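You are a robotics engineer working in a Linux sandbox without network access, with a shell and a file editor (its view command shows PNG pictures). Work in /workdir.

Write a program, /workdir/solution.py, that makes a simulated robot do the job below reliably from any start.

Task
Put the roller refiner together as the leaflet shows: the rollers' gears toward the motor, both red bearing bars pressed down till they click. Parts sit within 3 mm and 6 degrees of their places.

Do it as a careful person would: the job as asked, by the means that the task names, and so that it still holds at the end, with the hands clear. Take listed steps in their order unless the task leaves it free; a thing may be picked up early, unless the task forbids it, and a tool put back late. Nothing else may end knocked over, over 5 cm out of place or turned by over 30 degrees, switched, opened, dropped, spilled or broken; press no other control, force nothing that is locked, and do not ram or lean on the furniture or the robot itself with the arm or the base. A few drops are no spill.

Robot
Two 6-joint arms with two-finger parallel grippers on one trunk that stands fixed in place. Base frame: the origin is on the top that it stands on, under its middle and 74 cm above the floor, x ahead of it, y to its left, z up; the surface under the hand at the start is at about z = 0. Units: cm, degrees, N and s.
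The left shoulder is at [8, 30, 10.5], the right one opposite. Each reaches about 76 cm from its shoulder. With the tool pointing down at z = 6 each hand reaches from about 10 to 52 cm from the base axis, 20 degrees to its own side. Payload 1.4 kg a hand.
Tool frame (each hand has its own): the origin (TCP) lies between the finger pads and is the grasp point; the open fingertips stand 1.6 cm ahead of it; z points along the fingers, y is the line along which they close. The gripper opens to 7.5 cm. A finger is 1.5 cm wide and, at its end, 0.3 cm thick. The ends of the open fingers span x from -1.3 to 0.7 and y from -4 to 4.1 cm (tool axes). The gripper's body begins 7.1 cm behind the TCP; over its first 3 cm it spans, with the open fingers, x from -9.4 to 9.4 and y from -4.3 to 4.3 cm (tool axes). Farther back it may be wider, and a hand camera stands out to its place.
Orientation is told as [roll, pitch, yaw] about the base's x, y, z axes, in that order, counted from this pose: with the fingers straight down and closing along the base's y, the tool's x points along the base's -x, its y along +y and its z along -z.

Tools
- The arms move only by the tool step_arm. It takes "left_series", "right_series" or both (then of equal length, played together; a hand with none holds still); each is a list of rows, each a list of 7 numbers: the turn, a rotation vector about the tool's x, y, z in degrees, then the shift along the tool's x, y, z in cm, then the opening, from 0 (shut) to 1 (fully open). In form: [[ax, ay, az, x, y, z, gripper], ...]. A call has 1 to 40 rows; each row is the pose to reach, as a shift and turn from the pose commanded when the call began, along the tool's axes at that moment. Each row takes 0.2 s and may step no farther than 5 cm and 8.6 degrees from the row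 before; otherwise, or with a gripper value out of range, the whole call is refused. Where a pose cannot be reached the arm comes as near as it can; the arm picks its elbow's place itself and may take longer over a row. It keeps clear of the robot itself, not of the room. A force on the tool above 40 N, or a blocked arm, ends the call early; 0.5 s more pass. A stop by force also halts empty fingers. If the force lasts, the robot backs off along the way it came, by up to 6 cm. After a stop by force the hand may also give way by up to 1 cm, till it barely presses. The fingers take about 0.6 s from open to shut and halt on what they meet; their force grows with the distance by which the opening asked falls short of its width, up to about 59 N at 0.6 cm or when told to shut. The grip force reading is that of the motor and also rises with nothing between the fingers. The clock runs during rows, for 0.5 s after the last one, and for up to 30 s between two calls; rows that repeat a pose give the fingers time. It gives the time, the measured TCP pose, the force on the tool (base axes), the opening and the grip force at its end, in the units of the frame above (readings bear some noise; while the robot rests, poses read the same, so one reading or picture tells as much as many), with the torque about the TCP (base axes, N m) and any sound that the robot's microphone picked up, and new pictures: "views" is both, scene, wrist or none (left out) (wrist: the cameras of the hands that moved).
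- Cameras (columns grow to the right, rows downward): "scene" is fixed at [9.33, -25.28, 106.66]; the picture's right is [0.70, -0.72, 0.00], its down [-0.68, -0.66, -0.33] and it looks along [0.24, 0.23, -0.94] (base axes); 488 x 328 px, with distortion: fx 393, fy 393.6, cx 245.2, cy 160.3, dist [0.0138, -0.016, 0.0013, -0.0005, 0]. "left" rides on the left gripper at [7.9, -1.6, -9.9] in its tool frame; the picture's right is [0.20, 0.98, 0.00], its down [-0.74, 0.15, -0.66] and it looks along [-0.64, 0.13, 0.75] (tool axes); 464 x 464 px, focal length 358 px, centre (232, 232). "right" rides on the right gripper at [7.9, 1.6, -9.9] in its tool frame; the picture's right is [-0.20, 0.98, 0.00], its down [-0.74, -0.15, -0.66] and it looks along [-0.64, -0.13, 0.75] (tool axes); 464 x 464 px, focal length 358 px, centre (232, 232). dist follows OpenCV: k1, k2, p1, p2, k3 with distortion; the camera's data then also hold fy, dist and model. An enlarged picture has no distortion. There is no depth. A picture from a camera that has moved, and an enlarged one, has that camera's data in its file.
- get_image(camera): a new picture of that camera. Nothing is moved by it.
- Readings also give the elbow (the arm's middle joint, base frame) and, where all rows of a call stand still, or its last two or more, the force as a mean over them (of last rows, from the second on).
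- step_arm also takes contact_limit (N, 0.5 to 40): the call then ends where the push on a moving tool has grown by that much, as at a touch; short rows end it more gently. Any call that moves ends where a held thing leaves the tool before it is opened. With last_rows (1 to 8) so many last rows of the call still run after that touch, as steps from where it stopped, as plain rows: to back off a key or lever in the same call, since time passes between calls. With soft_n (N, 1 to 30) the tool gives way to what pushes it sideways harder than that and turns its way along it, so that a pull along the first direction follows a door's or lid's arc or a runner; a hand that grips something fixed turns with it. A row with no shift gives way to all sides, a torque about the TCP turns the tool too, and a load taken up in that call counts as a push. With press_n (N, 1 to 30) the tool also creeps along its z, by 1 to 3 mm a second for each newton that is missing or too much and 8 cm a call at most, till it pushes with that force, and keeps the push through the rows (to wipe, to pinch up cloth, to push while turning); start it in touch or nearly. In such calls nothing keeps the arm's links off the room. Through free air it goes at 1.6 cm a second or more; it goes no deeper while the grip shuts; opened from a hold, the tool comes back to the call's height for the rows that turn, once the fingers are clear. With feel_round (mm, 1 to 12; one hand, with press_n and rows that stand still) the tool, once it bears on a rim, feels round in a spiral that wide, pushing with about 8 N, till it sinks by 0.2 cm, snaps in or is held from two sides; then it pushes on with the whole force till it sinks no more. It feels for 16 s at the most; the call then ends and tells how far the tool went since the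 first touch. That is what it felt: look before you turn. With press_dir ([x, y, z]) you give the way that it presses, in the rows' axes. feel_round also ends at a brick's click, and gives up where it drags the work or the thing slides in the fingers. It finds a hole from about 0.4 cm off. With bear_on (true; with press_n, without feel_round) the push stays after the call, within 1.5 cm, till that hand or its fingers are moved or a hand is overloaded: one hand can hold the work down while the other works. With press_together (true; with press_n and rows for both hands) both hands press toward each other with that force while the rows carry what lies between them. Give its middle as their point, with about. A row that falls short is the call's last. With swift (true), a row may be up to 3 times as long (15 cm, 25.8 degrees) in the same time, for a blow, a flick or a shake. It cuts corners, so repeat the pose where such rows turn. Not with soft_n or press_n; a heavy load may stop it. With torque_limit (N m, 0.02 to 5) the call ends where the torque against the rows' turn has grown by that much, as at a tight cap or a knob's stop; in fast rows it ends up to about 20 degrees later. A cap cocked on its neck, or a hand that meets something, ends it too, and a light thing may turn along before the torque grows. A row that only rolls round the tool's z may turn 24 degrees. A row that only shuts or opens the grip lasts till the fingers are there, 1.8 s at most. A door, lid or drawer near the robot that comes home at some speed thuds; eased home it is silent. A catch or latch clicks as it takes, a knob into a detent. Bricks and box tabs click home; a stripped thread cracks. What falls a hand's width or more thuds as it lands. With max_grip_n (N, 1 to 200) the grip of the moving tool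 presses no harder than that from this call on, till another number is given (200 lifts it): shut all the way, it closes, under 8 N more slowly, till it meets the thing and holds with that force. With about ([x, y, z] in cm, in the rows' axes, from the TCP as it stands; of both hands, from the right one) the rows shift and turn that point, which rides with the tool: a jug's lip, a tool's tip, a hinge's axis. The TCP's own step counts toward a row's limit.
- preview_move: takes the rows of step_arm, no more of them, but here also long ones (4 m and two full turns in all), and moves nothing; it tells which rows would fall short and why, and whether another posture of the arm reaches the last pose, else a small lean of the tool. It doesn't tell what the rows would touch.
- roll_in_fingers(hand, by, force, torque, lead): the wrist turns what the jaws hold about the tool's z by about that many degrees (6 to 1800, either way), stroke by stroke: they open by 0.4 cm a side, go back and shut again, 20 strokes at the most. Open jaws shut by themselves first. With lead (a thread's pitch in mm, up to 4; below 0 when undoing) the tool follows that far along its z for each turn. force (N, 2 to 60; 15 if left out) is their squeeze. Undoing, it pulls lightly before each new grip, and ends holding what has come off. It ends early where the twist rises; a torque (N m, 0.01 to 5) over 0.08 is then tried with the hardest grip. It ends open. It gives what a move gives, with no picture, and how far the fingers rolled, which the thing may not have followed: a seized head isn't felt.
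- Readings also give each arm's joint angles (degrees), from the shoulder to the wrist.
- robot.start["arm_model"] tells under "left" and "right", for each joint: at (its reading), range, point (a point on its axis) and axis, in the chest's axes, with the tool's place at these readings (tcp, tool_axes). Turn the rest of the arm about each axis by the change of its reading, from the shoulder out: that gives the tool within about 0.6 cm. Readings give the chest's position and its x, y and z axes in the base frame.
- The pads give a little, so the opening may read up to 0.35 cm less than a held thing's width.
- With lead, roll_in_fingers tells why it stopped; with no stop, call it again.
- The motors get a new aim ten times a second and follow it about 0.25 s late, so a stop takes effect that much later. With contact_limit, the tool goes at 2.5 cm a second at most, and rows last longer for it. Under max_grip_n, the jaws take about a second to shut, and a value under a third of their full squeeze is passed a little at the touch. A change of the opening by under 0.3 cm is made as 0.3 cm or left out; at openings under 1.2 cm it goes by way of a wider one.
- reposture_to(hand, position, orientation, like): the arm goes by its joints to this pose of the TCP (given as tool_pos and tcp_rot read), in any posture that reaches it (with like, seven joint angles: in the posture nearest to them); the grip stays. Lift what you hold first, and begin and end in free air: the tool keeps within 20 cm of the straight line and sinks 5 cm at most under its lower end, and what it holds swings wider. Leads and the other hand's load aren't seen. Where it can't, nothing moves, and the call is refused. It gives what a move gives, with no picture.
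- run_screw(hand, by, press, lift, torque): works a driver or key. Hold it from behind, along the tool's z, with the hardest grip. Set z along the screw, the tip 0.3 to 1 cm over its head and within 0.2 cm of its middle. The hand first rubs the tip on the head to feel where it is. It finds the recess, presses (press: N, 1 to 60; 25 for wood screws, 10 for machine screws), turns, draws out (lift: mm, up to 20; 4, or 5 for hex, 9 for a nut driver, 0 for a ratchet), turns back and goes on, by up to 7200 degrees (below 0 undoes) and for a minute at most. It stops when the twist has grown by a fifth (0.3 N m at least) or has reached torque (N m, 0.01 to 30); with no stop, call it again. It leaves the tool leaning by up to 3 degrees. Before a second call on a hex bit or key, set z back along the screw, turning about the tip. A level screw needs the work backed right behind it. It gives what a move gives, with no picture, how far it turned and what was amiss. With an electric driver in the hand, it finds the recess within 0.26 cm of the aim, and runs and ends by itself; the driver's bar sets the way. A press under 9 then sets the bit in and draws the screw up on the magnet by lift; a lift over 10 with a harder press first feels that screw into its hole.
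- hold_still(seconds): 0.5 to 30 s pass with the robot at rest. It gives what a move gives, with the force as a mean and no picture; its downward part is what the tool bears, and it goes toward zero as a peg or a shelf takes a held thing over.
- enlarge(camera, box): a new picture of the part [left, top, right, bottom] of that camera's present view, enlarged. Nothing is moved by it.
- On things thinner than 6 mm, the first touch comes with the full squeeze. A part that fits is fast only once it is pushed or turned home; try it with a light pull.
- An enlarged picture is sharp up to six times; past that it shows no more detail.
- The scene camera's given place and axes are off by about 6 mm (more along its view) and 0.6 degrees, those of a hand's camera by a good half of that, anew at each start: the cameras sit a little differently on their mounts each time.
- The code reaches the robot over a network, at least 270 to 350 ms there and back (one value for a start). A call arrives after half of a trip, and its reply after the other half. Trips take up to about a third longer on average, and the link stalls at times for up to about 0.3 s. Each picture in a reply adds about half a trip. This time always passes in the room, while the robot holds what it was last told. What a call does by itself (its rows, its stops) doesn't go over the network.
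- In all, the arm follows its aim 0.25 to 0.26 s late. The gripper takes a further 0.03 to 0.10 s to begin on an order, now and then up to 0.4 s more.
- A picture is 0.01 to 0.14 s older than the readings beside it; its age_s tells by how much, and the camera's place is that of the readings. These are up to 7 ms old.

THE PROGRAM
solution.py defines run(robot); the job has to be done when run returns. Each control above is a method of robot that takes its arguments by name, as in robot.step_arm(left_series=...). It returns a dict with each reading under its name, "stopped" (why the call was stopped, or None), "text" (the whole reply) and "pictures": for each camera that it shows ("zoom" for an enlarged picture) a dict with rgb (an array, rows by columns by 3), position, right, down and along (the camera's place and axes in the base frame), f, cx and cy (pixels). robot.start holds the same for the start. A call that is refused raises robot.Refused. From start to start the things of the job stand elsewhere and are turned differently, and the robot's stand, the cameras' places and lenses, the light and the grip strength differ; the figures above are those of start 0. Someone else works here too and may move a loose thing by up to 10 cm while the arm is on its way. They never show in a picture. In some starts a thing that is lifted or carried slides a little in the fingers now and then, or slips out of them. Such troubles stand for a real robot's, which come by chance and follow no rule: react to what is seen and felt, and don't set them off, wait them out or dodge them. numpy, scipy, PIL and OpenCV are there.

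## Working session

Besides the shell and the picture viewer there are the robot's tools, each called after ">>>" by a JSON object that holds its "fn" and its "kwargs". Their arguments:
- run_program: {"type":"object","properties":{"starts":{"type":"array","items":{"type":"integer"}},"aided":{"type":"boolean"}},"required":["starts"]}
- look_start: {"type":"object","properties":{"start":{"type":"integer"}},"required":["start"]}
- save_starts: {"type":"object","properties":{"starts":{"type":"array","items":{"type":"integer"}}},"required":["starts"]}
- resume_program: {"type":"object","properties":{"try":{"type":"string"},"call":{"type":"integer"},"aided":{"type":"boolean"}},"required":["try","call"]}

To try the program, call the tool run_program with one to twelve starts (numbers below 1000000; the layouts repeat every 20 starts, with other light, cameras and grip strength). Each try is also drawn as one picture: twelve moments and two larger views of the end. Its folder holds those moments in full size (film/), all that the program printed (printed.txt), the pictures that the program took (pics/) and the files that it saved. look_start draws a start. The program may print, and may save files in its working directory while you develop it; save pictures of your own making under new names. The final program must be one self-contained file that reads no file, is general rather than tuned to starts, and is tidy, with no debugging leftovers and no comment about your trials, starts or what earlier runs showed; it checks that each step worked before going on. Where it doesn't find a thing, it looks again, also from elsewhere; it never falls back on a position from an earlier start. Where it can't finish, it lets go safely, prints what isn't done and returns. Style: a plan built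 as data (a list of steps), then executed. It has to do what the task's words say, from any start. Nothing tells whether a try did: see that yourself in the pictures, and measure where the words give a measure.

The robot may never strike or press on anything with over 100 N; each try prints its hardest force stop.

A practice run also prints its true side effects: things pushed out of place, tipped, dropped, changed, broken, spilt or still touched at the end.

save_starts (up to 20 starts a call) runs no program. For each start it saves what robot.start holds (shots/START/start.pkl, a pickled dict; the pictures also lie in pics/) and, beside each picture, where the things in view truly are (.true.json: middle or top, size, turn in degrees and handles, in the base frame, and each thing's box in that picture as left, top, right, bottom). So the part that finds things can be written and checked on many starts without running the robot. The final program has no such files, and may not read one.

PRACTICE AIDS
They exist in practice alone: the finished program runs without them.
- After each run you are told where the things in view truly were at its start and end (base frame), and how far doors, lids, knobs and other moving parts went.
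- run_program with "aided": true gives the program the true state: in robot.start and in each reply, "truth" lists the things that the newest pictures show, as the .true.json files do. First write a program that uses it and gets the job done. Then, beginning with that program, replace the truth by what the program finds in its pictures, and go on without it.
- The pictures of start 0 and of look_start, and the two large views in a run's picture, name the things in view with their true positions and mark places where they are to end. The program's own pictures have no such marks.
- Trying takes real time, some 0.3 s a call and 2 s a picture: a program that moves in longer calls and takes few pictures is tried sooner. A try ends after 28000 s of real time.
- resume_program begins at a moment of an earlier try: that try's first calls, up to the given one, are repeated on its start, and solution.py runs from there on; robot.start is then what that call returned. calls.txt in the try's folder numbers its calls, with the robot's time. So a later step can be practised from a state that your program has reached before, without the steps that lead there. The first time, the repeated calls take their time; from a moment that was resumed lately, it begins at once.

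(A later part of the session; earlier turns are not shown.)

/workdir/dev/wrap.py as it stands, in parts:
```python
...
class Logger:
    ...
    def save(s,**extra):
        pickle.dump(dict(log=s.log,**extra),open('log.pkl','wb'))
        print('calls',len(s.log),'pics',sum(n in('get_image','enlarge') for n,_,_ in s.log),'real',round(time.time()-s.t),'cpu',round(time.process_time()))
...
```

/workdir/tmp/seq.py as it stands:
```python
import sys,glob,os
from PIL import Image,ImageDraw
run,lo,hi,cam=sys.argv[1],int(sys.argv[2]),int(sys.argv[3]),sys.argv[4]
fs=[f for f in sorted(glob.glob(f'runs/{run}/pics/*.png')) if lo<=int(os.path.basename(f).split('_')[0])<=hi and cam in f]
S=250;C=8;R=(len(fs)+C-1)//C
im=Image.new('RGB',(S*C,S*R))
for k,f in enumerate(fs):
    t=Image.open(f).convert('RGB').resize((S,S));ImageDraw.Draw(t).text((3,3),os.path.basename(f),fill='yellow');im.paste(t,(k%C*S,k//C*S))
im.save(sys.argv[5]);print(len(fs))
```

```bash
cd /workdir; python3 - <<'EOF'
import glob,os
from PIL import Image,ImageDraw
def pics(run,cam='t'):return sorted(glob.glob(f'runs/{run}/pics/*{cam}.png'),key=lambda f:int(os.path.basename(f).split('_')[0]))
def num(f):return int(os.path.basename(f).split('_')[0])
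rows=[[f for f in pics('041_start462','left')][-10:]]
for run in('041_start465','041_start467'):
    rp=[int(l.split()[0]) for l in open(f'runs/{run}/calls.txt') if 'reposture' in l]
    print(run,rp)
    c=rp[2];gets=[int(l.split()[0]) for l in open(f'runs/{run}/calls.txt') if 'get_image' in l]
    k=sum(g<c for g in gets);fs=[f for f in pics(run) if num(f)>0];print(len(fs),len(gets))
    rows.append(fs[k-4:k+6])
S=200;im=Image.new('RGB',(S*10,S*3))
for r,row in enumerate(rows):
    for k,f in enumerate(row):
        t=Image.open(f).convert('RGB').resize((S,S));ImageDraw.Draw(t).text((3,3),f[14:17]+' '+os.path.basename(f),fill='yellow');im.paste(t,(k*S,r*S))
im.save('tmp/a.png')
EOF
cmp solution.py runs/041_start469/solution.py && echo "solution.py is the tested file"; grep -n -E "^(import|from) " solution.py | wc -l; grep -c -E "open\(|pickle|truth" solution.py
```

```text
041_start465 [1, 4, 344, 347, 372, 374, 448, 451]
162 162
041_start467 [1, 4, 350, 353]
152 152
solution.py is the tested file
13
0
```

View /workdir/tmp/a.png

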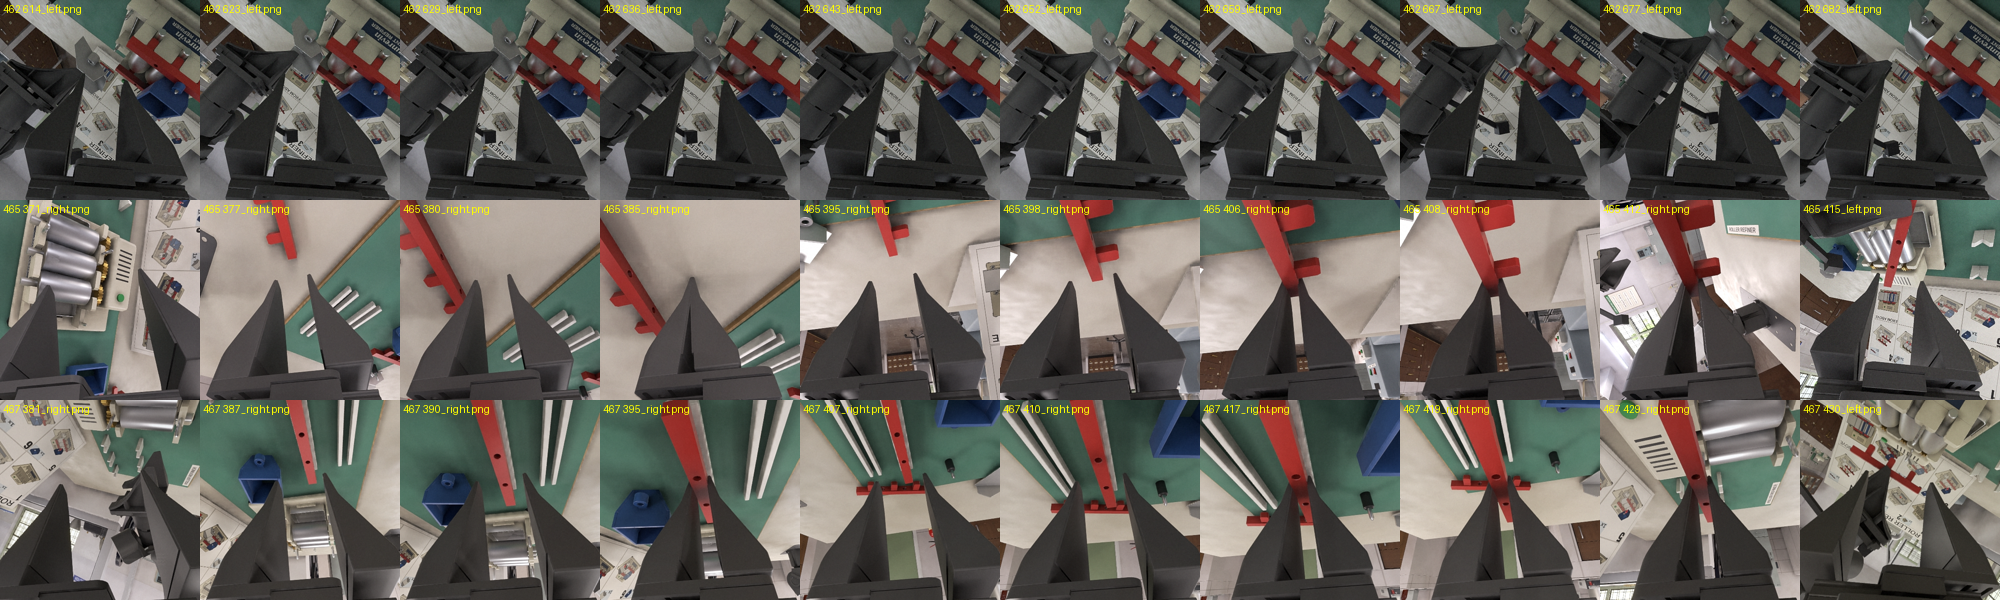

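```bash
cd /workdir && python3 tmp/seq.py 041_start462 555 595 t.png tmp/a.png
```

```text
13
```

View /workdir/tmp/a.png

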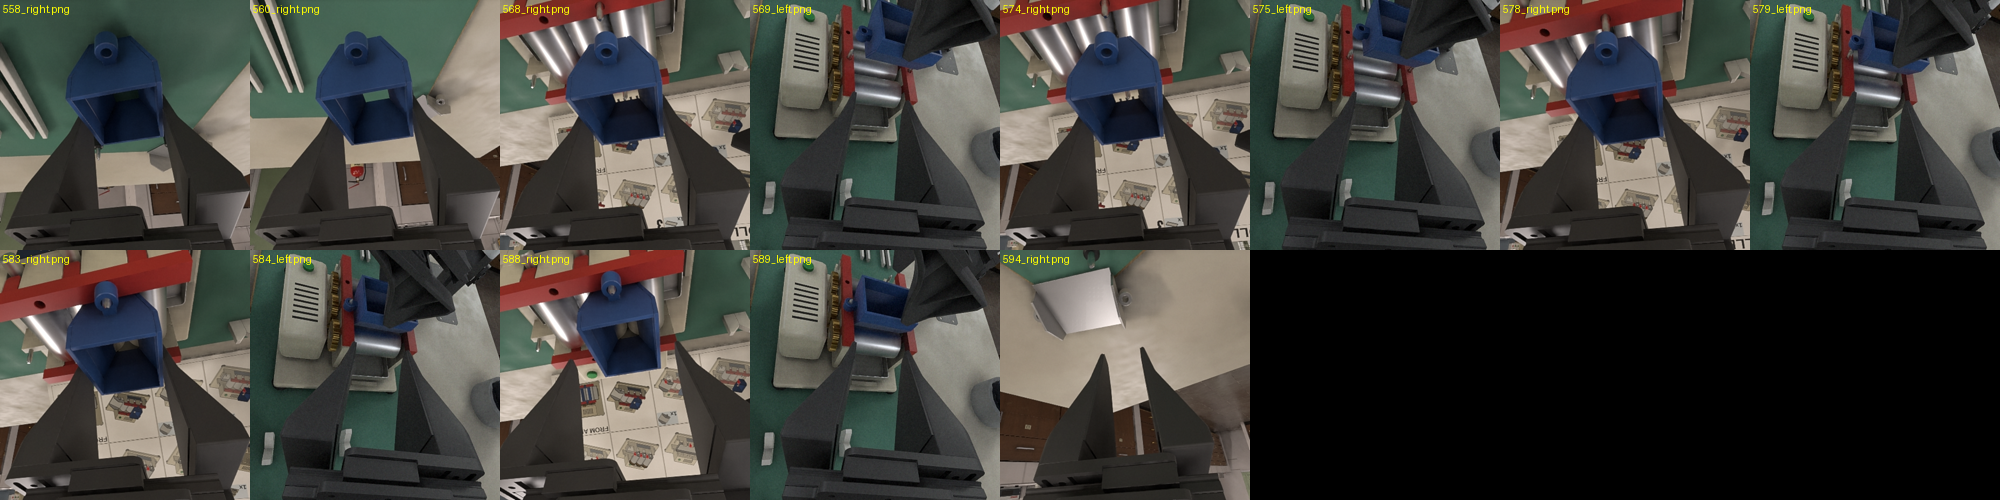

